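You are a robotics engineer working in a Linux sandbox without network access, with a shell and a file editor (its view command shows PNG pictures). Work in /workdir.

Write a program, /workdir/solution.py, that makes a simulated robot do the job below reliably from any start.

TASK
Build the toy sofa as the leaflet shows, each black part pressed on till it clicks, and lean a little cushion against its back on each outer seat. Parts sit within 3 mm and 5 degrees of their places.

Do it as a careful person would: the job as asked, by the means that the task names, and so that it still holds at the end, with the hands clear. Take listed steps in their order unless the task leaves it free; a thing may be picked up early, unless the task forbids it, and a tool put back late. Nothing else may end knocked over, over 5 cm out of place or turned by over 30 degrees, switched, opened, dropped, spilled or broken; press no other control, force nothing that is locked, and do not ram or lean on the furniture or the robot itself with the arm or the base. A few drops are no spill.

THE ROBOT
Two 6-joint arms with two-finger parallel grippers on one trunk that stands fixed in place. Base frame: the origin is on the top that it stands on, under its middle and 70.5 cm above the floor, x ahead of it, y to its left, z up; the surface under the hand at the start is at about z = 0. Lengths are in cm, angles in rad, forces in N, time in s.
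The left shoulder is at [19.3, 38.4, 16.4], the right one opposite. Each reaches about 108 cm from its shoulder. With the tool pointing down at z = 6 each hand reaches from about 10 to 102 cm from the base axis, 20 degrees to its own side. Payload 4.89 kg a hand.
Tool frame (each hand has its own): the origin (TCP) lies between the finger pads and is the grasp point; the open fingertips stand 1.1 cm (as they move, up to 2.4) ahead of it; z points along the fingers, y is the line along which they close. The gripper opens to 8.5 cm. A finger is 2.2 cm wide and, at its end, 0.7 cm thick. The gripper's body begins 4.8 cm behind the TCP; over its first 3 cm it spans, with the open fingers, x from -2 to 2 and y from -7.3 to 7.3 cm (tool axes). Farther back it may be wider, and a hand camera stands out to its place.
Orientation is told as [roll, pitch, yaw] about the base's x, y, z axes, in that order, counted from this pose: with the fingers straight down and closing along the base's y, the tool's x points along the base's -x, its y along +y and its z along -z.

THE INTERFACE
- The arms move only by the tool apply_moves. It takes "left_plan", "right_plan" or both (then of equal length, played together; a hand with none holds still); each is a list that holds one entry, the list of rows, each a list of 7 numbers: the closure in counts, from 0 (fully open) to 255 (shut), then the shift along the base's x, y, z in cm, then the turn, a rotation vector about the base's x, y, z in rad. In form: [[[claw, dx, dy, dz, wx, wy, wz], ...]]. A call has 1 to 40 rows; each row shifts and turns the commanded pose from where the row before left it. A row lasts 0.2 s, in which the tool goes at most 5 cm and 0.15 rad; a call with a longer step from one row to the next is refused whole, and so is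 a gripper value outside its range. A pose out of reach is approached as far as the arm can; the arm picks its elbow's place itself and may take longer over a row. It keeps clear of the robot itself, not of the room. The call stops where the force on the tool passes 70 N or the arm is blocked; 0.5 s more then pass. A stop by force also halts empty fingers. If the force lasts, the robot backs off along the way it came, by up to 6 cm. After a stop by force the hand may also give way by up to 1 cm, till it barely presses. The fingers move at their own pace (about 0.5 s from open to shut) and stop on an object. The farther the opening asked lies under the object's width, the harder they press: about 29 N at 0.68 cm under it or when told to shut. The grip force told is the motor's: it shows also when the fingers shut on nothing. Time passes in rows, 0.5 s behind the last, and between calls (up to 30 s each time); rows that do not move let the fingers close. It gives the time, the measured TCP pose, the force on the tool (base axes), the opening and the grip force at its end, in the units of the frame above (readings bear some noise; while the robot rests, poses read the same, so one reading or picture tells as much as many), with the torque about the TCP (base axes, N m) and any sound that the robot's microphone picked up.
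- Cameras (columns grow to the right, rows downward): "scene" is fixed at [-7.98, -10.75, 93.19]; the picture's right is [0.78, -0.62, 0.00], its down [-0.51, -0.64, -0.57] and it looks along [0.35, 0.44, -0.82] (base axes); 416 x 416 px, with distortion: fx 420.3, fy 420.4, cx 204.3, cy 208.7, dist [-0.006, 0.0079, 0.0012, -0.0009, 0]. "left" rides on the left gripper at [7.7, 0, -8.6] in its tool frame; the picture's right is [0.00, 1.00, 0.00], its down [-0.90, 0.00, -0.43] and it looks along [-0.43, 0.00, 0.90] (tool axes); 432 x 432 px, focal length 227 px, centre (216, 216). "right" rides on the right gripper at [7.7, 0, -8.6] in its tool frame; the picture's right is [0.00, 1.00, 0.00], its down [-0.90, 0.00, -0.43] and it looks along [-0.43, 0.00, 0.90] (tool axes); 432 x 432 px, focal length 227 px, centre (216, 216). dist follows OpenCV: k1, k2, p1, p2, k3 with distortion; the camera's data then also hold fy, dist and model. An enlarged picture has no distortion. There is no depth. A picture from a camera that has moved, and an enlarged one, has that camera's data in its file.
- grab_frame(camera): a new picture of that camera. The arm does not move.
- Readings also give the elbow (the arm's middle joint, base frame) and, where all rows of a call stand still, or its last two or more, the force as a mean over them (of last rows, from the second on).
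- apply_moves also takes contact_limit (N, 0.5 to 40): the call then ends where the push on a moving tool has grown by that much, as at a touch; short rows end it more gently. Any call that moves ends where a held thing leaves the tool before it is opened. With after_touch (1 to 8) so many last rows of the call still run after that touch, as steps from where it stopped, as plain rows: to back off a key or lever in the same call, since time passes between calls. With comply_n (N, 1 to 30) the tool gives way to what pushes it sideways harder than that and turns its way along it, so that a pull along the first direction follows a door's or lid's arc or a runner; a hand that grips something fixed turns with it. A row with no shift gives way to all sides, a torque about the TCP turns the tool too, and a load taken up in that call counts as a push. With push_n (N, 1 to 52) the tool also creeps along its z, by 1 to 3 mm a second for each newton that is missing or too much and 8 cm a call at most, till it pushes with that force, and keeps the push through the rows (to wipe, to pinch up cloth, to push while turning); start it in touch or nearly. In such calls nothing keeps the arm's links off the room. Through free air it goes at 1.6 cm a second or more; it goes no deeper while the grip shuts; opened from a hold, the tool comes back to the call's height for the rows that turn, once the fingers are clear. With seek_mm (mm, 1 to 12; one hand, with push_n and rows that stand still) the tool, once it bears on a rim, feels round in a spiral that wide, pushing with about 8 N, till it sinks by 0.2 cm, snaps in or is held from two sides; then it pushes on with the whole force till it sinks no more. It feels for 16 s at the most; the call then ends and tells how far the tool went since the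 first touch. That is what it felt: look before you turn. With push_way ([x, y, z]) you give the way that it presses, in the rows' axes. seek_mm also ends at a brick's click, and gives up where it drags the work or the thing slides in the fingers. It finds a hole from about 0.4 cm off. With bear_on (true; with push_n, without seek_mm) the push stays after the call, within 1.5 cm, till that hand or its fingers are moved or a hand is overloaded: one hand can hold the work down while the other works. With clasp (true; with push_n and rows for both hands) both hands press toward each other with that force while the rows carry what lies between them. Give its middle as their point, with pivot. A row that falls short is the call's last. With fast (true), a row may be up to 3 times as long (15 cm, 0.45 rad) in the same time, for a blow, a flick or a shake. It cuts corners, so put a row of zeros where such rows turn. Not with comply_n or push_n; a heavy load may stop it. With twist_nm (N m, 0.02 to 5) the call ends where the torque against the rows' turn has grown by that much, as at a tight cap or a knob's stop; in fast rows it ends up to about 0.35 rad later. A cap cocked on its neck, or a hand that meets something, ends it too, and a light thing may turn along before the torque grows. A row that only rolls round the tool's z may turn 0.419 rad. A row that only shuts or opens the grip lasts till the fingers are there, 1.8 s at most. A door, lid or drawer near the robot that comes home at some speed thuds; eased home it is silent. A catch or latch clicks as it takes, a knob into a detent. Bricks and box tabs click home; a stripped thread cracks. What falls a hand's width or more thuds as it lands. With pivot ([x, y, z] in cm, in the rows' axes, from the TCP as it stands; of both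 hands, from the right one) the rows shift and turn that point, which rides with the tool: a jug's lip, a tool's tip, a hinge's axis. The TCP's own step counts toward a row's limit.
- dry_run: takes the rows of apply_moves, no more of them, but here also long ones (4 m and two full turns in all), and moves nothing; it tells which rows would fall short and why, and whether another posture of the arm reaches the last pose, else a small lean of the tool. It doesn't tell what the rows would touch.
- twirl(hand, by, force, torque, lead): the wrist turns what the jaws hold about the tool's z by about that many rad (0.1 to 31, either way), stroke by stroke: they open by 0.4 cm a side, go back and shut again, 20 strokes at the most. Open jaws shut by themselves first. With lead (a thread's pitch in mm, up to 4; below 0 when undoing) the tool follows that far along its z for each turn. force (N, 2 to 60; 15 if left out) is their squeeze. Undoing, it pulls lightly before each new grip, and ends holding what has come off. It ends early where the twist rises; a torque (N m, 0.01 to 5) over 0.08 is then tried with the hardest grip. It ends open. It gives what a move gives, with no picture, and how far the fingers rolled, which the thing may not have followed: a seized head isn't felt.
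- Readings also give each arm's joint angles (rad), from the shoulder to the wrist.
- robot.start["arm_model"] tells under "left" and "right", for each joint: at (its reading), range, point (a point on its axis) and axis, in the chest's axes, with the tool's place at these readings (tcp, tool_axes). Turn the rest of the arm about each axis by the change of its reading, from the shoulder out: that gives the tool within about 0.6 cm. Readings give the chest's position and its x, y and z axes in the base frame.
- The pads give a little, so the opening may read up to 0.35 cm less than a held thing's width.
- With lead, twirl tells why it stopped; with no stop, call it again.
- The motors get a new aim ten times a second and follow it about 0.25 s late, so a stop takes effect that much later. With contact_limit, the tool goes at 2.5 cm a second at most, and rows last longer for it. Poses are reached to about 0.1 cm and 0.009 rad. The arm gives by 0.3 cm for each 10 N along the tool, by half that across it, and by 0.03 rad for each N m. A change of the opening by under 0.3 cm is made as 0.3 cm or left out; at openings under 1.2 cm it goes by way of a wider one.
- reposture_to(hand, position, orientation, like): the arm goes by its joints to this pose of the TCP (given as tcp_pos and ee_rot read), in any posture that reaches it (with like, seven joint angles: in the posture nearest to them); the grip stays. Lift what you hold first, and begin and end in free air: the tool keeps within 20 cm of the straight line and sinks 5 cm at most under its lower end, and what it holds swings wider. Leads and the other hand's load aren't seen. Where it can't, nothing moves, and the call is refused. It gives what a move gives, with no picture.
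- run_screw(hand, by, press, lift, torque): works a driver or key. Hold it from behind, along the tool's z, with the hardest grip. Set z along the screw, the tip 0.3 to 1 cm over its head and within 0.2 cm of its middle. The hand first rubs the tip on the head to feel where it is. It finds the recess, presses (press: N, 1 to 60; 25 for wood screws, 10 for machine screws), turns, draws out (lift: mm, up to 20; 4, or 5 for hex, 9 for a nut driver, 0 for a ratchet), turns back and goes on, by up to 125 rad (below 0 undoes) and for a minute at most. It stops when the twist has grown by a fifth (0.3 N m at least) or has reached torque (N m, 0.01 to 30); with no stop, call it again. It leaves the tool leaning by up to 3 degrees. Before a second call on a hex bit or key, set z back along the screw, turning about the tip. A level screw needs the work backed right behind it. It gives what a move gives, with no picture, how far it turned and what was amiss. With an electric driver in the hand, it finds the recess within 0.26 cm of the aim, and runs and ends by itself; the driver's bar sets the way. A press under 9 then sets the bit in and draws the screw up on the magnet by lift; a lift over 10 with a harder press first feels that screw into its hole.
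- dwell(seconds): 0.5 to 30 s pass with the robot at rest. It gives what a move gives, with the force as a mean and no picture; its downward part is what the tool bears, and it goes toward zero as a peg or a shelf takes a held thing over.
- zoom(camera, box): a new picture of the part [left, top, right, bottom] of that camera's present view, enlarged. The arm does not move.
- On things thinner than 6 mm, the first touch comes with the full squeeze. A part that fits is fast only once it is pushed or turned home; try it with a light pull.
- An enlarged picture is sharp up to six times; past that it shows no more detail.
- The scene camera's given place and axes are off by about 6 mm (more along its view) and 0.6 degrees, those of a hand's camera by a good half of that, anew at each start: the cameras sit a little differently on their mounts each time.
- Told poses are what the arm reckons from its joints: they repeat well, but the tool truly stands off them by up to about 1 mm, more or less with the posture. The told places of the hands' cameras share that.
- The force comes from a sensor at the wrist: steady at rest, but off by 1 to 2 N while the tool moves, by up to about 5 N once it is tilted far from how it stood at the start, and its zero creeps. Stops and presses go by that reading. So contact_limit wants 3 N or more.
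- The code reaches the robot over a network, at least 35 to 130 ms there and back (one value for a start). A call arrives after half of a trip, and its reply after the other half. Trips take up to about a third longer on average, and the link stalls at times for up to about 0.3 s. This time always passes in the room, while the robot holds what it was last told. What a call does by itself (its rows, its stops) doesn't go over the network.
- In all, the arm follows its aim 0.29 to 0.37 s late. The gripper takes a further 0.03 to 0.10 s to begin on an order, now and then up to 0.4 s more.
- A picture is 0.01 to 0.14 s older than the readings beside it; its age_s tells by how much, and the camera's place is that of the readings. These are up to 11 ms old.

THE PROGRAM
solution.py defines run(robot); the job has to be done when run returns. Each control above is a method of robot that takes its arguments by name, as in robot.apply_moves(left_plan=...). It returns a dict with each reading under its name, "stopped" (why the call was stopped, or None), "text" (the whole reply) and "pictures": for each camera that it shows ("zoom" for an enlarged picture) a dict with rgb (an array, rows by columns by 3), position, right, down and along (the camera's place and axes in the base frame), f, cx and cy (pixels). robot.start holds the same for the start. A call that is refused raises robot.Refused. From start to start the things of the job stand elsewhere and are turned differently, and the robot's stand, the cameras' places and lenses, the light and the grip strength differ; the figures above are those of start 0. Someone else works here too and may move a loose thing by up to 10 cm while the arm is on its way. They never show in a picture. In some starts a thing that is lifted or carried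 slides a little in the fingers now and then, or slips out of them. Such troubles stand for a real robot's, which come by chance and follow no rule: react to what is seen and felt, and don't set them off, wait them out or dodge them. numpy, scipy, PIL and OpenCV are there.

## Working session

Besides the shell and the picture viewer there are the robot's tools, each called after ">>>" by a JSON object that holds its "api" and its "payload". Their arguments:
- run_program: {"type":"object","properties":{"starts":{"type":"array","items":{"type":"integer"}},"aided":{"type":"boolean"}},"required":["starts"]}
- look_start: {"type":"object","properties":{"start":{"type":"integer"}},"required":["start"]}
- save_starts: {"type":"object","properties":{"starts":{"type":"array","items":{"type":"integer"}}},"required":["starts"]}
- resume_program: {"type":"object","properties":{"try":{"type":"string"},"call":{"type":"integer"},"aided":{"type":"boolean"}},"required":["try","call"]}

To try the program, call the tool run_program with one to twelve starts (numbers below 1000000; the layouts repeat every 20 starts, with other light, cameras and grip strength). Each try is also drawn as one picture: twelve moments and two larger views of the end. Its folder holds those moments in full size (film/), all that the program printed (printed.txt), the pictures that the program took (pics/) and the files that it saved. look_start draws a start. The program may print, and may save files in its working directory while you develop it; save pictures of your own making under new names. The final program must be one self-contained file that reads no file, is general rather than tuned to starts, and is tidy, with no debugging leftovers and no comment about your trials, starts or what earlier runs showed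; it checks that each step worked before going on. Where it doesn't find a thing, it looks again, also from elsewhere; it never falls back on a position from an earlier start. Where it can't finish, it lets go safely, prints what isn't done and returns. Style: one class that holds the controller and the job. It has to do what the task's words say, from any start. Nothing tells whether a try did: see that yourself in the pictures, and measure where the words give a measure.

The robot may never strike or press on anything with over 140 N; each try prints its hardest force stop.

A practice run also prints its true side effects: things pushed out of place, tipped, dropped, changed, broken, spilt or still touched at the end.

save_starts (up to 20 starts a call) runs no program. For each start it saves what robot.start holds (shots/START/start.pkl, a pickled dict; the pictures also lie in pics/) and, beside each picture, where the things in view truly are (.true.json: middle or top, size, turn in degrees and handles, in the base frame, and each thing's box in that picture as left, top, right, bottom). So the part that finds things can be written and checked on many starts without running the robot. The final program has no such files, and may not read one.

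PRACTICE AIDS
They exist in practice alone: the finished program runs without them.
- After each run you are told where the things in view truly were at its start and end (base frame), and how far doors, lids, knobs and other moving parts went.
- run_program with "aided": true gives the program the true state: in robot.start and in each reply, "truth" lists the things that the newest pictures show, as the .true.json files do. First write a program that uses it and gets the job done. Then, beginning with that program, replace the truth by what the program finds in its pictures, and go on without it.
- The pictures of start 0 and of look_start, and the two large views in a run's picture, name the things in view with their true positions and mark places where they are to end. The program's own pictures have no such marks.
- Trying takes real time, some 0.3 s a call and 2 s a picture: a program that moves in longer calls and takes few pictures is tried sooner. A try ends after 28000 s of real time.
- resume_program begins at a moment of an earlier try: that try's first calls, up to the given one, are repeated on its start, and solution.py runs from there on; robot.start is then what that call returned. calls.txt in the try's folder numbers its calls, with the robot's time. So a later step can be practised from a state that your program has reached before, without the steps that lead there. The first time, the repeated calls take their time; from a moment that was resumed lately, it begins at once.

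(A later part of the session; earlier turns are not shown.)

```bash
cd /workdir; cat src/c_vision.py src/c_wgrasp.py
```

```text
# ---------------------------------------------------------------- pictures

SPHERE_POINTS = 1.06 * unit(np.array([p for p in itertools.product((-1.0, 0, 1), repeat=3) if any(p)]))


def camera_at(tool):
    """Where a hand's camera would be with the tool at this pose."""
    axes = np.stack([[0, 1, 0], np.cross(CAMERA_ALONG, [0, 1, 0]), CAMERA_ALONG], 1)
    return Record(pose=tool @ pose(CAMERA_PLACE, axes), f=227.0, centre=np.array([215.5, 215.5]))


def project(view, points):
    local = (points - view.pose[:3, 3]) @ view.pose[:3, :3]
    return local[..., :2] / np.maximum(local[..., 2:], 0.3) * view.f + view.centre


def remount(view, mount):
    """Corrects the camera's told pose by its error on the mount: a shift and a turn in the tool's axes."""
    axes = view.tool[:3, :3]
    view.pose = pose(view.told[:3, 3] + axes @ mount[:3], spin(axes @ mount[3:]) @ view.told[:3, :3])


def make_view(data, hand, tool, opening, mount, spheres):
    """A picture in log colours, blanked where the fingers or the given spheres of the robot are in the way."""
    image = np.log(cv2.GaussianBlur(data["rgb"].astype(np.float32), (0, 0), 0.8) + 6)
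    view = Record(hand=hand, tool=tool, f=data["f"], centre=np.array([data["cx"], data["cy"]]) - 0.5,
                  told=pose(data["position"], np.stack([data["right"], data["down"], data["along"]], 1)))
    remount(view, mount)
    y, tip = opening / 2, tip_reach(opening)
    blocks = [((0, s * (y + 0.4), tip - 1.9), (1.25, 0.55, 2.05)) for s in (-1, 1)]
    blocks += [((0, s * (y + 2.2), tip - 6.0), (1.75, 2.6, 2.7)) for s in (-1, 1)] + [((0, 0, -7), (3.6, 7.3, 1.0))]
    shapes = [carry(tool, middle + CORNERS * half) for middle, half in blocks]
    hidden = np.zeros(image.shape[:2], np.uint8)
    for points in shapes + [ball[:3] + ball[3] * SPHERE_POINTS for ball in spheres]:
        points = points[(points - view.pose[:3, 3]) @ view.pose[:3, 2] > 0.5]
        if len(points) > 2:
            cv2.fillConvexPoly(hidden, cv2.convexHull(project(view, points).clip(-2e4, 2e4).astype(np.int32)), 1)
    image[hidden > 0] = np.nan
    view.image = image
    shown = image[::6, ::6][hidden[::6, ::6] == 0].reshape(-1, 3)
    warmth = shown[:, 0] - shown[:, 2]
    view.table = np.median(shown[warmth >= np.median(warmth)], 0) if len(shown) else np.zeros(3)
    return view


def colours(view, points):
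    """Log colours at points; NaN where they are not in sight."""
    pixels = project(view, points).astype(np.float32)
    flat = pixels.reshape(len(pixels), -1, 2)
    found = [cv2.remap(view.image, flat[k:k + 30000], None, cv2.INTER_LINEAR, borderValue=(np.nan,) * 3)
             for k in range(0, len(flat), 30000)]
    return np.vstack(found).reshape(*pixels.shape[:-1], 3)


def skin_outline(skin, eye, count=44):
    rays, sight = skin - eye, unit(skin.mean(0) - eye)
    across = unit(np.cross(sight, np.eye(3)[np.abs(sight).argmin()]))
    flat = rays @ np.c_[across, np.cross(sight, across)] / (rays @ sight)[:, None]
    order = cv2.convexHull(flat.astype(np.float32), returnPoints=False)[:, 0]
    order = np.r_[order, order[0]]
    lengths = np.r_[0, np.cumsum(np.linalg.norm(np.diff(flat[order], axis=0), axis=1))]
    stations = (np.arange(count) + 0.5) / count * lengths[-1]
    points = np.stack([np.interp(stations, lengths, skin[order, k]) for k in range(3)], 1)
    ways = np.diff(skin[order], axis=0)[np.searchsorted(lengths, stations) - 1]
    return points, unit(np.cross(ways, points - eye))


def outline(kind, place, eye):
    """Points of a thing's outline as seen from the eye, and for each the way outward across the line of sight."""
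    if kind.skin is not None:
        return skin_outline(carry(place, kind.skin), eye)
    toward = unit(carry(inverse(place), eye) - kind.seeds)
    across = toward - (toward * kind.ways).sum(1, keepdims=True) * kind.ways
    share = kind.finish.grazing / (np.linalg.norm(across, axis=1, keepdims=True) + 1e-9)
    across = unit(across)
    normals = share * across + np.sqrt(np.maximum(1 - share ** 2, 0)) * np.cross(kind.ways, across)
    seen = (share[:, 0] < 1) & (normals * kind.signs >= 0).all(1)
    on_corner = kind.signs.all(1, keepdims=True)
    outward = np.where(on_corner, normals - kind.finish.grazing * toward, np.cross(kind.ways, toward))
    return carry(place, (kind.seeds + kind.radius * normals)[seen]), unit(outward[seen]) @ place[:3, :3].T


def in_line_with(eye, points, bodies):
    """Which lines of sight through the points pass through one of the bodies, (kind, pose) each."""
    hit = np.zeros(len(points), bool)
    for kind, place in bodies:
        origin, rays = carry(inverse(place), eye), (points - eye) @ place[:3, :3] + 1e-9
        near, far = (-kind.half - origin) / rays, (kind.half - origin) / rays
        hit |= np.minimum(near, far).max(1) < np.maximum(near, far).min(1)
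    return hit


def bodies_of(things):
    return [(kind, thing.pose @ seat) for thing in things for kind, seat in members(thing) if kind.finish is not WOOD]


def visible_edges(thing, place, eye, others=(), details=False):
    """For each member of a thing at this place: its finish, and the edges that no other part hides or adjoins."""
    bodies = [(kind, place @ seat) for kind, seat in members(thing)]
    edges = []
    for body in bodies:
        kind, at = body
        points, outward = outline(kind, at, eye)
        if details and kind.lines is not None:
            marks = carry(at, kind.lines[0])
            points = np.vstack([points, marks])
            outward = np.vstack([outward, unit(np.cross(kind.lines[1] @ at[:3, :3].T, eye - marks))])
        rest = [other for other in bodies if other is not body and other[0].finish is not WOOD] + list(others)
        clear = ~(in_line_with(eye, points + 0.2 * outward, rest) | in_line_with(eye, points - 0.2 * outward, rest))
        if clear.any():
            edges.append((kind.finish, points[clear], outward[clear]))
    return edges


# ---------------------------------------------------------------- finding things

def contrast(finish, step):
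    """From about -0.3 to 1: how much a step in colour, outward, looks like the outline of this finish."""
    cues = step @ finish.cues.T.astype(np.float32)
    gaudy = np.abs(step[..., 0] - step[..., 2]) + 2 * np.abs(step[..., 1] - 0.65 * step[..., 0] - 0.35 * step[..., 2])
    return np.clip(np.minimum(np.minimum(cues[..., 0], cues[..., 1]), 4.6 - 4 * gaudy), -0.3, 1)


def sweep(thing, views, spots, yaws, others=(), probe=None):
    """Tries a thing's outline at the spots (x, y), turned by the yaws; gives the best (score, pose) of each tile."""
    found = []
    tiles = np.floor(spots / 9) @ [1, 1000]
    for tile in np.unique(tiles):
        here = spots[tiles == tile]
        middle = np.r_[here.mean(0), 0]
        shifts = (np.c_[here, np.zeros(len(here))] - middle).astype(np.float32)[:, None]
        around = middle + thing.pose[2, 3] * UP + ring(0, thing.kind.half.max())[0]
        sight = [np.isfinite(colours(view, around)[:, 0]).mean() * unit(view.pose[:3, 3] - middle)[2] ** 2
                 for view in views]
        chosen = [views[k] for k in np.argsort(sight)[::-1][:3] if sight[k] > 0.1]
        best = (0.0, None)
        for yaw in yaws if chosen else ():
            place = flat_pose(*middle, yaw) @ pose(thing.pose[2, 3] * UP, thing.pose[:3, :3])
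            total, count, most = np.zeros(len(here)), np.zeros(len(here)), 1
            for view in chosen:
                edges = visible_edges(thing, place, view.pose[:3, 3], others)
                wide = probe or max(0.3, 2.6 * np.linalg.norm(view.pose[:3, 3] - middle) / view.f)
                most = max(most, sum(len(points[::2]) for _, points, _ in edges))
                for finish, points, outward in edges:
                    steps = (-0.22, 0.35, -0.8) if thing.kind.rim else (-wide, wide)
                    inner, *outer = (colours(view, (points + step * outward)[::2].astype(np.float32) + shifts)
                                     for step in steps)
                    values = np.min([contrast(finish, colour - inner) for colour in outer], 0)
                    total += np.nansum(values, 1)
                    count += np.isfinite(values).sum(1)
            scores = total / np.maximum(count, 0.8 * most)
            if scores.max() > best[0]:
                best = (scores.max(), shifted(place, shifts[scores.argmax(), 0]))
        if best[1] is not None:
            found.append(best)
    return sorted(found, key=lambda entry: -entry[0])


def grid(low, high, step):
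    return np.stack(np.meshgrid(*(np.arange(a, b, step) for a, b in zip(low, high))), -1).reshape(-1, 2)


def likeness(finish, views, points):
    """How much the points have the colour of this finish, as a mean over the views that show them."""
    values = np.array([contrast(finish, view.table - colours(view, points)) for view in views])
    return np.nansum(values, 0) / np.maximum(np.isfinite(values).sum(0), 1)


def shown(views, points):
    return np.any([np.isfinite(colours(view, points)[..., 0]) for view in views], 0)


def find_parts(views, spots, kinds, others=(), floor=0.0):
    """Candidates for loose parts of these kinds at the spots."""
    found = []
    for kind in kinds:
        for axis in PARTS[kind.name].axes:
            thing = make_thing(kind, shifted(resting(kind, axis), floor * UP))
            length, width = sorted(np.delete(kind.half, axis))[::-1]
            level = thing.pose[2, 3] + (kind.half[axis] - 0.3) * (kind.finish is BLACK)
            points = np.c_[spots, np.full(len(spots), level)]
            for offsets in (np.zeros((1, 3)), ring(0, max(width - 0.7, 0.1), 6)[0]):
                if len(points):
                    points = points[likeness(kind.finish, views, points[:, None] + offsets).mean(1) > kind.finish.least]
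            yaws = np.arange(0, np.pi / 2 if length == width else np.pi, min(0.5 / length, 0.2))
            found += [make_thing(kind, place, score) for score, place in sweep(thing, views, points[:, :2], yaws, others)]
    return found


def rank(thing):
    """A candidate's score, raised for a large part, since a small one also fits into its end."""
    penalty = PARTS[thing.kind.name].axes.get(np.abs(thing.pose[2, :3]).argmax(), 0)
    return thing.score + 0.015 * thing.kind.half.sum() - penalty


def overlap(a, b):
    """Whether two parts would fill the same room."""
    return any(box_distance(carry(p.pose, box_spheres(p.kind.half, 0.6)[:, :3]), [(q.pose, q.kind.half)]).min() < 0
               for p, q in ((a, b), (b, a)))


# ---------------------------------------------------------------- measuring things

def find_edges(view, finish, points, outward, reach):
    """For each point the offset of the likeliest edge within reach, and a weight that is 0 where there is none."""
    eye = view.pose[:3, 3]
    pixel = np.linalg.norm(points - eye, axis=1).mean() / view.f
    step = max(pixel / 2, reach / 30)
    offsets = np.arange(-np.ceil(reach / step) - 3, np.ceil(reach / step) + 4) * step
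    along = unit(np.cross(outward, eye - points))[:, None] * max(pixel, 0.04 if finish is WOOD else 0.08)
    lines = points[:, None] + offsets[:, None] * outward[:, None]
    profile = sum(colours(view, lines + k * along) for k in (-1, 0, 1)) / 3
    rise = profile[:, 4:] - profile[:, :-4]
    slope = np.linalg.norm(rise, axis=2) if finish.edge is None else rise @ finish.edge
    seen = np.isfinite(slope[:, slope.shape[1] // 2])
    slope = np.nan_to_num(slope)
    before, peak, after, offsets = slope[:, :-2], slope[:, 1:-1], slope[:, 2:], offsets[3:-3]
    merit = peak * (peak >= before) * (peak > after) * np.exp(-(offsets / (reach + step)) ** 2)
    row, best = np.arange(len(points)), merit.argmax(1)
    before, peak, after = before[row, best], peak[row, best], after[row, best]
    fine = np.clip(0.5 * (after - before) / np.maximum(2 * peak - before - after, 1e-6), -0.5, 0.5)
    weight = np.clip(peak / 0.12, 0, 1) * (merit.max(1) > 0.025) * min(1.0, 0.035 / pixel)
    return offsets[best] + step * fine, weight * seen, seen, pixel


def fit(thing, views, slack, others=(), reach=0.6, axes=None, mount=None):
    """Fits a thing's edges to the views, and a given camera mount with it.

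    slack says how far the pose may be off: three shifts and three turns along `axes` (the base's if None).
    Gives the pose, the share of the edges in sight that agree with it, and how uncertain its six values are.
    """
    place, axes = thing.pose, np.eye(3) if axes is None else axes
    stiffness = 1 / np.r_[slack, [0.4] * 3 + [0.012] * 3 if mount is not None else [1e-6] * 6] ** 2
    moved = np.r_[np.zeros(6), np.zeros(6) if mount is None else mount]
    for span in (reach, reach * 0.6, reach * 0.35, 0.15, 0.12):
        rows, misses, weights, limits, in_sight = [np.zeros((0, 12))], [[]], [[]], [[]], 0
        for view in views:
            eye, tool_axes = view.pose[:3, 3], view.tool[:3, :3]
            for finish, points, outward in visible_edges(thing, place, eye, others, details=True):
                miss, weight, seen, pixel = find_edges(view, finish, points, outward, span)
                rows.append(np.hstack([outward @ axes, np.cross(points - place[:3, 3], outward) @ axes,
                                       -outward @ tool_axes, -np.cross(points - eye, outward) @ tool_axes]))
                misses.append(miss)
                weights.append(weight)
                limits.append(np.full(len(miss), max(span / 4, pixel * 0.6)))
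                in_sight += seen.sum()
        rows, misses, weights, limits = np.vstack(rows), np.hstack(misses), np.hstack(weights), np.hstack(limits)
        change = np.zeros(12)
        for _ in range(6):
            trust = weights / (1 + ((misses - rows @ change) / limits) ** 2) / (3 * limits) ** 2
            information = rows.T @ (rows * trust[:, None]) + np.diag(stiffness)
            change = np.linalg.solve(information, rows.T @ (trust * misses) - stiffness * moved)
        moved += change
        place = pose(place[:3, 3] + axes @ change[:3], spin(axes @ change[3:6]) @ place[:3, :3])
        if mount is not None:
            mount[:] = moved[6:]
            for view in views:
                remount(view, mount)
    agreeing = ((np.abs(misses - rows @ change) < 2.5 * limits) & (weights > 0)).sum()
    return Record(pose=place, count=in_sight, share=agreeing / max(in_sight, 25),
                  doubt=np.sqrt(np.diag(np.linalg.inv(information)))[:6])


def levelled(place):
    """The pose turned by the least angle that sets one of its axes upright, and that angle."""
    axis = np.abs(place[2, :3]).argmax()
    turn = np.cross(place[:3, axis] * np.sign(place[2, axis]), UP)
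    angle = np.arcsin(min(np.linalg.norm(turn), 1))
    return pose(place[:3, 3], spin(unit(turn) * angle) @ place[:3, :3]), angle


def settle(thing, views, others):
    """Measures a loose part and scores it anew. Unless it plainly leans, it lies flat."""
    result = fit(thing, views, (1, 1, 0.5, 0.1, 0.1, 0.2), others)
    flat, lean = levelled(result.pose)
    level = fit(make_thing(thing.kind, flat), views, (0.5, 0.5, 0.3, 1e-3, 1e-3, 0.1), others, reach=0.4)
    if lean < 0.06 or level.share > result.share - 0.08:
        result = level
    thing.pose = result.pose
    scores = sweep(thing, views, thing.pose[None, :2, 3], [0.0], others)
    floating = abs(thing.pose[2, 3] - height_of(thing.kind, thing.pose[:3, :3]) - TRAY_FLOOR / 2) > 0.7
    thing.score = (result.share + (scores[0][0] if scores else 0)) / 2 - 0.15 * floating


def own_turns(kind, loosely=0.0):
    """The quarter turns that leave a part's box as it is."""
    return [turn for turn in QUARTER_TURNS if np.abs(np.abs(turn) @ kind.half - kind.half).max() <= loosely]


def marks_shown(kind, place, view, others):
    """Up to 1: how plainly the view shows the pale seam on the part's top or the holes in its underside."""
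    eye = view.pose[:3, 3]
    facing = unit(eye - place[:3, 3]) @ place[:3, 2]
    if facing > 0.25 and kind.seams is not None:
        points, ways = kind.seams
        offsets = np.linspace(-0.45, 0.45, 19)
        across = carry(place, points[:, None] + offsets[:, None] * np.cross(ways, UP)[:, None])
        tone = colours(view, across) @ BLACK.edge
        ridge = (tone[:, 4:-4] - np.maximum(tone[:, :-8], tone[:, 8:])).max(1)
        return np.nan_to_num(np.clip((ridge - 0.08) / 0.2, 0, 1))[~in_line_with(eye, across[:, 9], others)].sum() / len(points)
    if facing < -0.25 and kind.holes:
        depths = []
        for x, y, radius in kind.holes:
            centres = np.array([x, y, -kind.half[2]]) + np.vstack([[0, 0, 0], ring(0, 0.2, 6)[0]])
            brightness = colours(view, carry(place, centres[:, None] + np.vstack([[0, 0, 0], ring(0, radius + 0.25, 8)[0]])))
            depths.append((np.sort(brightness[:, 1:, 0], 1)[:, 1] - brightness[:, 0, 0]).max())
        return np.nan_to_num(np.clip((np.array(depths) - 0.2) / 0.25, -0.3, 1)).mean()
    return 0.0


def right_way_up(thing, views, others):
    """The part's pose with its z toward its top, and how plainly the views show that; in doubt it is upright."""
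    choices = [thing.pose @ pose(rotation=turn) for turn in own_turns(thing.kind, 0.15)]
    proofs = [sum(marks_shown(thing.kind, place, view, others) for view in views) for place in choices]
    best = np.argmax([proof + 0.2 * place[2, 2] for proof, place in zip(proofs, choices)])
    return choices[best], proofs[best]

# ---------------------------------------------------------------- grasps and places

PAD_POINTS = np.array(list(itertools.product(np.linspace(-0.88, 0.88, 5), np.arange(0.1, 3.6, 0.2))))
PAD_AREA = 2.2 * 3.6
STEEPEST = 1.06     # the most that the fingers lean
HOVER = 6.5         # how far from a grasp the hand stops to look
LIFT = 4.5
PLAY = 0.9          # how much wider than a part the fingers stand when they come and go


@functools.cache
def grasps(name):
    """The ways to hold a part between the pads: tool poses in the part's frame, widths, costs, and which are turned alike."""
    kind = PARTS[name].kind
    asides = np.array([0, 0.5, -0.5, 1.1, -1.1, 1.7, -1.7])
    tools, widths, costs, families = [], [], [], []
    for family, (axis, sign, step) in enumerate(itertools.product(range(3), (1, -1), range(24))):
        width = 2 * kind.half[axis]
        y = sign * np.eye(3)[axis]
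        z = spin(np.eye(3)[axis] * step * np.pi / 12) @ np.eye(3)[axis - 1]
        x = np.cross(y, z)
        extent = np.abs(z) @ (kind.half - kind.radius) + kind.radius
        depths = np.arange(min(extent - 0.3, 3.6 - extent), 0.7 - extent, -0.2)
        for aside, depth in itertools.product(asides, depths if width < FULL_OPENING - PLAY else ()):
            tip = aside * x + depth * z
            pad = tip + PAD_POINTS[:, :1] * x - PAD_POINTS[:, 1:] * z
            touching = pad[(np.abs(pad) < kind.half - 0.55 * kind.radius).all(1)]
            area = len(touching) / len(PAD_POINTS) * PAD_AREA
            if area > 1.2:
                tools.append(pose(tip - tip_reach(width) * z, np.stack([x, y, z], 1)))
                widths.append(width)
                families.append(family)
                costs.append(0.5 * max(3.6 - area, 0) + 0.5 * abs(aside) + 0.1 * np.linalg.norm(touching.mean(0)))
    return Record(tools=np.array(tools), widths=np.array(widths), costs=np.array(costs), families=np.array(families))


def grasp_costs(kind, place, boxes):
    """For each grasp of a part at this place, the cost of leaning and of tight room; inf where the hand does not fit."""
    known = grasps(kind.name)
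    tools = place @ known.tools
    tilts, gaps = tilt_of(tools), np.full(len(tools), -1.0)
    boxes = [box for box in boxes if box_distance(place[:3, 3], [box]) < 22]
    for width in np.unique(known.widths):
        rows = (known.widths == width) & (tilts < STEEPEST) & (np.abs(tools[:, 2, 1]) < 0.35)
        if rows.any():
            spheres = np.vstack([hand_spheres(width), hand_spheres(width + PLAY)])
            gaps[rows] = box_gap(moved_spheres(tools[rows], spheres), boxes) - 0.14 * np.sin(2 * tilts[rows])
    return np.where(gaps > 0.07, tilts ** 2 + 4 * np.maximum(0.3 - gaps, 0), np.inf)


def on_frame(kind, x, y, below=0.0):
    """The poses, all alike, in which a part stands on the frame at (x, y), with `below` cm of parts under it."""
    place = pose((x, y, PLATE_TOP + below + kind.half[2]))
    return [place @ pose(rotation=turn) for turn in own_turns(kind) if turn[2, 2] > 0]


def against_back(x, lean=0.3):
    """The poses in which a cushion stands on a seat and leans on the back."""
    turn = spin((-lean, 0, 0))
    depth, height = np.abs(turn[1:]) @ CUSHION.half
    place = pose((x, 3.5 - BACK.half[1] - depth - 0.05, PLATE_TOP + 2 * SEAT.half[2] + height), turn)
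    return [place @ pose(rotation=turn) for turn in own_turns(CUSHION)]


# The leaflet's steps: what goes where on the frame.
STEPS = [("left seat", SEAT, on_frame(SEAT, 5.8, -0.6)), ("right seat", SEAT, on_frame(SEAT, -5.8, -0.6)),
         ("middle seat", SEAT, on_frame(SEAT, 0, -0.6)),
         ("left arm", ARM, on_frame(ARM, 9.95, -1.1)), ("right arm", ARM, on_frame(ARM, -9.95, -1.1)),
         ("back", BACK, on_frame(BACK, 0, 3.5)), ("head roll", ROLL, on_frame(ROLL, 0, 3.5, 2 * BACK.half[2])),
         ("left cushion", CUSHION, against_back(5.8)), ("right cushion", CUSHION, against_back(-5.8))]

# What may stand round the job's things is not measured: from this far outside them the arms keep this high.
HEADROOM = [(1.2, 7.5), (5.0, 15.0), (11.0, 22.0), (16.0, 28.0)]
COMPASS = ring(0, 1, 24)[0][:, :2]
```

```bash
cd /workdir; cat src/d_motion.py; cat src/z_debug.py; cat build.py
```

```text
class SofaBuilder:
    """Controls the two arms and does the job. A step that fails raises RuntimeError and is tried anew."""

    def __init__(self, robot):
        self.robot = robot
        self.now = dict(robot.start)
        self.heard = ""
        self.opening = {hand: FULL_OPENING for hand in HANDS}   # as last asked for
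        self.mount = {hand: np.zeros(6) for hand in HANDS}      # each camera's error on its mount
        self.held = None                                        # the part in a hand, with that hand and its width
        self.frame, self.trays, self.loose = None, [], []
        self.zone, self.left_end = None, SHOULDER[1] * -1

    # ------------------------------------------------------------ readings and plain moves

    def tool(self, hand):
        turn = Rotation.from_euler("xyz", self.now[hand + "_ee_rot"]).as_matrix()
        return pose(self.now[hand + "_tcp_pos"], turn @ FINGERS_DOWN)

    def joints(self, hand):
        return np.delete(self.now[hand + "_joint angles"], 2)

    def width(self, hand):
        return min(self.now[hand + "_grip_width"], FULL_OPENING)

    def rows(self, hand, poses):
        claw = int(round(255 * (1 - self.opening[hand] / FULL_OPENING)))
        return [[claw, *(b[:3, 3] - a[:3, 3]).tolist(), *spin_of(b[:3, :3] @ a[:3, :3].T).tolist()]
                for a, b in zip([self.tool(hand)] + poses, poses)]

    def follow(self, hand, poses, rest=0, **options):
        """Moves the tool through the poses and rests for some rows; gives the reason if the move was stopped."""
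        rows = self.rows(hand, poses + (poses[-1:] or [self.tool(hand)]) * rest)
        for first in range(0, len(rows), 40):
            reply = self.robot.apply_moves(**{hand + "_plan": [rows[first:first + 40]]}, **options)
            self.now.update(reply)
            self.heard += str(reply.get("heard") or "")
            trace(self, hand, reply, options)  #DBG
            if reply["stopped"]:
                return reply["stopped"]
        return None

    def move(self, hand, goal, step=1.5, rest=1, **options):
        """A short straight move that has to get through."""
        stopped = self.follow(hand, line(self.tool(hand), goal, step, 0.1), rest, **options)
        if stopped:
            raise RuntimeError(f"the {hand} hand was stopped: {stopped}")

    def set_opening(self, hand, opening):
        self.opening[hand] = float(np.clip(opening, 0, FULL_OPENING))
        self.follow(hand, [], rest=3)

    # ------------------------------------------------------------ keeping clear

    def things(self):
        return ([self.frame] if self.frame else []) + self.trays + self.loose

    def obstacles(self, without=None):
        return [box for thing in self.things() if thing is not without for box in boxes_of(thing)]

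    def others(self, thing):
        """The parts that may hide or adjoin a thing in a picture."""
        if self.held:
            self.held.part.pose = self.tool(self.held.hand) @ self.held.in_tool
        carried = [self.held.part] if self.held else []
        return bodies_of([other for other in self.things() + carried if other is not thing])

    def mark_zone(self):
        """The zone spans the job's things and the table between them and the robot."""
        corners = np.vstack([carry(thing.pose, CORNERS * (thing.kind.half + 1.5 * (thing.kind.finish is not WOOD)))
                             for thing in self.things()])[:, :2]
        self.zone = (np.vstack([corners, corners * [0, 1]]) @ COMPASS.T).max(0)

    def room_gap(self, spheres):
        """Gap to what may stand outside the zone: toys and the leaflet, and on the left a curtain and a wall."""
        x, y, z, radius = np.moveaxis(spheres, -1, 0)
        outside = np.inf if self.zone is None else (spheres[..., :2] @ COMPASS.T - self.zone).max(-1)
        gaps = [np.maximum(distance - outside, z - height) for distance, height in HEADROOM]
        gaps += [np.maximum(self.left_end + 8 - y, 23 - x), self.left_end + 18 - y]
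        return (np.min(gaps, 0) - radius).min(-1)

    def body(self, hand, angles=None):
        """The spheres of an arm and its hand."""
        tools, arm = arm_shape(hand, self.joints(hand) if angles is None else angles)
        return np.concatenate([arm, moved_spheres(tools, hand_spheres(self.width(hand)))], 1)[0]

    def clearance(self, hand, angles, opening, boxes, held=None, margin=0.0, other=None):
        """For each row of joint angles, the room that is left; `other` are the other arm's spheres."""
        tools, arm = arm_shape(hand, angles)
        spheres = hand_spheres(opening)
        if held:
            filling = box_spheres(held.part.kind.half)
            spheres = np.vstack([spheres, np.c_[carry(held.in_tool, filling[:, :3]), filling[:, 3]]])
        gripper = moved_spheres(tools, spheres)
        trunk, front = arm[:, 3:TRUNK_SPHERES], np.concatenate([arm[:, TRUNK_SPHERES:], gripper], 1)
        every = np.concatenate([trunk, front], 1)
        other = self.body(other_hand(hand)) if other is None else other
        return np.min([box_gap(trunk[:, :3], boxes), box_gap(front, boxes) - margin, self.room_gap(front),
                       sphere_gap(every, MAST) - 0.5, sphere_gap(every, other) - 1.8,
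                       sphere_gap(np.concatenate([arm[:, -2:], gripper], 1), arm[:, :WRIST_SPHERES]) - 1.3,
                       sphere_gap(arm[:, WRIST_SPHERES + 1:], arm[:, :TRUNK_SPHERES])], 0)

    def is_clear(self, hand, tools, opening, boxes, **options):
        """Whether the arm reaches all these poses in one posture, with nothing in its way."""
        angles = [joints_for(hand, tool) for tool in tools]
        if any(row is None for row in angles) or np.ptp(angles, axis=0).max() > 2:
            return False
        return self.clearance(hand, np.array(angles), opening, boxes, **options).min() >= 0

    # ------------------------------------------------------------ ways through the air

    def route(self, hand, start, goal, opening, boxes, held=None, other=None):
        """Tool poses of a free way from the joint angles `start` to the goal, or None."""
        end = joints_for(hand, goal)
        if end is None:
            return None

        def raised(angles, by):
            tool = arm_shape(hand, angles)[0][0]
            outward = unit((tool[:3, 3] - shoulder_of(hand)) * [1, 1, 0])
            rows = (joints_for(hand, shifted(tool, by * (UP + k * outward))) for k in (0, 0.4, -0.5))
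            return [row for row in rows if row is not None and np.abs(row - angles).max() < 2][:1]

        choices = [[]]
        for by in (3, 7, 12, 20):
            first, last = raised(start, by), raised(end, by)
            choices += [first, last, first + last]
        for by, share, (lift, elbow) in itertools.product((5, 15), (0.0, 0.5, 1.0), ((0.1, 1.5), (-0.3, 1.9))):
            pan, roll = (start + (end - start) * share)[[0, 5]]
            high = np.array([pan, lift, elbow, lift + elbow, np.pi / 2, roll])
            choices.append(raised(start, by) + [high] + raised(end, by))
        for between in choices:
            stations = [start] + between + [end]
            angles = [start]
            for a, b in zip(stations, stations[1:]):
                tools = arm_shape(hand, np.linspace(a, b, 9))[0]
                shift, turn = np.max([apart(p, q) for p, q in zip(tools, tools[1:])], 0) * 8
                count = 1 + int(max(shift / 3.8, turn / 0.13, np.abs(b - a).max() / 0.16))
                angles += list(np.linspace(a, b, 2 * count + 1)[1:])
            room = self.clearance(hand, np.array(angles), opening, boxes, held, 1.2, other)
            so_far = np.minimum(np.maximum.accumulate(room), np.maximum.accumulate(room[::-1])[::-1])
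            if (room > np.minimum(so_far, 0) - 0.2).all():
                return list(arm_shape(hand, np.array(angles[2::2]))[0][:-1]) + [goal]
        return None

    def reachable(self, hand, poses):
        """Asks the robot whether it would get through the poses."""
        stride = len(poses) // 39 + 1
        try:
            text = self.robot.dry_run(**{hand + "_plan": [self.rows(hand, poses[::-1][::stride][::-1])]})["text"]
        except self.robot.Refused as refusal:
            log("dry refused", refusal)  #DBG
            return False
        if "would fall short" in text: log("dry", hand, poses[-1][:3, 3], text[:150])  #DBG
        return "would fall short" not in text

    def travel(self, hand, goal, then=()):
        """Goes to the goal on a free way; False, without moving, if there is none or `then` is out of reach."""
        held = self.held if self.held and self.held.hand == hand else None
        opening = max(self.width(hand), self.opening[hand])
        way = self.route(hand, self.joints(hand), goal, opening, self.obstacles(), held)
        if way is None: log("no route", hand, goal[:3, 3])  #DBG
        if way is None or not self.reachable(hand, way + list(then)):
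            return False
        stopped = self.follow(hand, way, rest=2)
        if stopped:
            raise RuntimeError(f"the {hand} hand was stopped on its way: {stopped}")
        return True

    def parking_places(self, hand, points):
        """High tool poses in which an arm leaves the room over the points free, the best first."""
        side = 1 if hand == "left" else -1
        tools = [facing_down(shoulder_of(hand) + (27 * np.cos(angle), 27 * np.sin(angle), 28), angle)
                 for angle in side * np.radians([-30, -15, 0, 15, 30, 50, 70, 90])]
        columns = np.array([[x, y, z, 0] for x, y, _ in points for z in (5, 15, 25, 35, 45)])
        boxes, base = self.obstacles(), self.body(other_hand(hand))[:3]
        tools = [tool for tool in tools if self.is_clear(hand, [tool], FULL_OPENING, boxes, other=base)]
        gaps = [min(sphere_gap(self.body(hand, joints_for(hand, tool))[3:], columns), 25)
                - 0.05 * apart(tool, self.tool(hand))[0] for tool in tools]
        return [tools[k] for k in np.argsort(gaps)[::-1]]

    def park(self, hand, points):
        for tool in self.parking_places(hand, points):
            if apart(tool, self.tool(hand))[0] < 1 or self.travel(hand, tool):
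                return

    # ------------------------------------------------------------ looking

    def picture(self, hand, around=None):
        """A picture of a hand's camera, enlarged around the given points."""
        if around is None:
            reply = self.robot.grab_frame(camera=hand)
        else:
            pixels = project(camera_at(self.tool(hand)), around).clip(0, 432)
            half = np.clip(np.ptp(pixels, axis=0).max() / 2 + 8, 36, 215)
            u, v = np.clip((pixels.min(0) + pixels.max(0)) / 2, half, 432 - half)
            reply = self.robot.zoom(camera=hand, box=[float(k) for k in (u - half, v - half, u + half, v + half)])
        self.now.update(reply)
        data = reply["pictures"][hand if around is None else "zoom"]
        spheres = np.vstack([self.body(other_hand(hand)), self.body(hand)[:WRIST_SPHERES], MAST])
        keep_picture(data, hand, self.tool(hand), self.width(hand), self.mount[hand], spheres)  #DBG
        return make_view(data, hand, self.tool(hand), self.width(hand), self.mount[hand], spheres)

    def look(self, hand, points, distance, slant=(0, 0), like=None):
        """A picture of the points from about this distance, or None if the hand finds no place for that.

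        slant is the wished offset of the camera for each cm of its height; like is a wished turn of the tool.
        """
        centre, start = (points.min(0) + points.max(0)) / 2, self.joints(hand)
        held = self.held if self.held and self.held.hand == hand else None
        wished = unit(np.r_[slant, 1.0])
        choices = []
        for yaw, pitch, aim in itertools.product(np.arange(24) * np.pi / 12, (0, -0.25, 0.25, -0.5, 0.5),
                                                 (0.3, 0.42) if held else (-0.1, 0.08, 0.25, 0.4)):
            rotation = facing_down((0, 0, 0), yaw, pitch)[:3, :3]
            ray = rotation @ spin((0, aim, 0)) @ CAMERA_ALONG
            for farther in (1.0, 1.25, 1.55):
                tool = pose(centre - ray * distance * farther - rotation @ CAMERA_PLACE, rotation)
                angles = joints_for(hand, tool)
                if angles is None:
                    continue
                pixels = project(camera_at(tool), points)
                lowest = 215 if held else 250
                cut_off = np.mean((np.abs(pixels[:, 0] - 216) > 210) | (pixels[:, 1] < 5) | (pixels[:, 1] > lowest))
                cost = 2 * np.linalg.norm(ray + wished) + farther + 0.3 * abs(pitch) + 2 * cut_off
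                cost += 0.04 * np.abs(angles - start).sum() + (0.6 * apart(tool, like)[1] if like is not None else 0)
                choices.append((cost, tool, angles))
        boxes, other, opening = self.obstacles(), self.body(other_hand(hand)), max(self.width(hand), self.opening[hand])
        tall = [body for body in self.others(None) if box_distance(centre, [(body[1], body[0].half)]) > 1.5
                and body[0] is BACK and not held]
        tries = 0
        for _, tool, angles in sorted(choices, key=lambda choice: choice[0])[:500]:
            eye = carry(tool, CAMERA_PLACE)
            sight = np.c_[np.linspace(eye, centre, 14)[2:], np.linspace(0.5, 3.0, 12)]
            robot = np.vstack([other, self.body(hand, angles)[:WRIST_SPHERES], MAST])
            if sphere_gap(sight, robot) < 0 or in_line_with(eye, centre[None], tall)[0] and np.ptp(points, axis=0).max() < 15:
                continue
            if self.clearance(hand, angles, opening, boxes, held, 1.5, other)[0] < 0:
                continue
            if self.travel(hand, tool):
                return self.picture(hand, points)
            tries += 1
            if tries == 6:
                break
        log("no look", hand, centre)  #DBG
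        return None

    def look_with_any(self, points, distance, slant=(0, 0)):
        """Looks with the hand that suits the place, else with the other one."""
        centre = points.mean(0)
        ease = {hand: abs(np.linalg.norm((centre - shoulder_of(hand))[:2]) - 42) for hand in HANDS}
        for hand in [self.held.hand] if self.held else sorted(HANDS, key=ease.get):
            self.park(other_hand(hand), [centre])
            view = self.look(hand, points, distance, slant)
            if view is not None:
                return view
        return None
import pickle, traceback, os, time  #DBG
np.set_printoptions(precision=2, suppress=True, linewidth=200)  #DBG
_D = Record(log=None, pics=[], calls=0, b=None)  #DBG
def log(*a):  #DBG
    if _D.log: print("[%d %.0fs]" % (_D.calls, _D.b.now.get("t", 0)), *[round(float(x), 3) if isinstance(x, (float, np.floating)) else x for x in a], file=_D.log, flush=True)  #DBG
def trace(b, hand, reply, options):  #DBG
    if reply["stopped"] and "contact_limit" not in options or reply.get("heard"): log("  >", reply["stopped"], reply.get("heard"))  #DBG
def keep_picture(*a):  #DBG
    _D.pics.append((_D.calls,) + tuple(np.array(x) if isinstance(x, np.ndarray) else x for x in a))  #DBG
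def state_of(b):  #DBG
    t = lambda x: (x.kind.name, x.pose, x.score)  #DBG
    return dict(opening=dict(b.opening), mount={h: m.copy() for h, m in b.mount.items()}, frame=t(b.frame), riders=[(t(r), s) for r, s in b.frame.riders], trays=[t(x) for x in b.trays], loose=[t(x) for x in b.loose], zone=b.zone, left_end=b.left_end)  #DBG
def restore(b, s):  #DBG
    K = {k.name: k for k in (FRAME, SEAT, ARM, BACK, ROLL, CUSHION, LONG_TRAY, WIDE_TRAY)}  #DBG
    t = lambda x: make_thing(K[x[0]], x[1], x[2])  #DBG
    b.opening, b.mount, b.frame, b.trays, b.loose, b.zone, b.left_end = s["opening"], s["mount"], t(s["frame"]), [t(x) for x in s["trays"]], [t(x) for x in s["loose"]], s["zone"], s["left_end"]  #DBG
    b.frame.riders = [(t(r), p) for r, p in s["riders"]]  #DBG
def checkpoint(b, name):  #DBG
    log("=====", name); pickle.dump(state_of(b), open("state_%d.pkl" % _D.calls, "wb"))  #DBG
class Counting:  #DBG
    def __init__(self, robot): self._r = robot; self.start = robot.start; self.Refused = robot.Refused  #DBG
    def __getattr__(self, name):  #DBG
        f = getattr(self._r, name)  #DBG
        def g(**k):  #DBG
            _D.calls += 1; return f(**k)  #DBG
        return g  #DBG
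def debug_run(robot):  #DBG
    b = _D.b = SofaBuilder(Counting(robot)); _D.log = open("log.txt", "w"); _D.pics = []; _D.calls = 0; t0 = time.process_time()  #DBG
    try:  #DBG
        if RESUME:  #DBG
            restore(b, pickle.loads(RESUME[1])); _D.calls = RESUME[0]  #DBG
            b.now.update(robot.dwell(seconds=0.5))  #DBG
            resumed(b)  #DBG
        else: b.build()  #DBG
    except Exception:  #DBG
        log(traceback.format_exc()); print(traceback.format_exc()[-400:])  #DBG
    log("end; cpu", time.process_time() - t0, "pics", len(_D.pics))  #DBG
    pickle.dump(_D.pics, open("pics.pkl", "wb")); _D.log.close()  #DBG
def resumed(b):  #DBG
    for name, kind, seats in STEPS[len(b.frame.riders):]:  #DBG
        checkpoint(b, name); b.do_step(kind, seats)  #DBG
RESUME = None  #DBG
import sys,glob,re
src=''.join(open(f).read() for f in sorted(glob.glob('src/*.py')))
a=sys.argv[1:]
if a[:1]==['final']:
    src=''.join(l for l in src.splitlines(True) if '#DBG' not in l)
elif a:   # try-dir call [extra file]
    src+='RESUME = (%s, %r)\n'%(a[1],open(glob.glob(f'runs/{a[0]}/state_{a[1]}.pkl')[0],'rb').read())
    if a[2:]: src+=open(a[2]).read()
compile(src,'solution.py','exec'); open('solution.py','w').write(src); print(len(src.splitlines()),'lines')
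```

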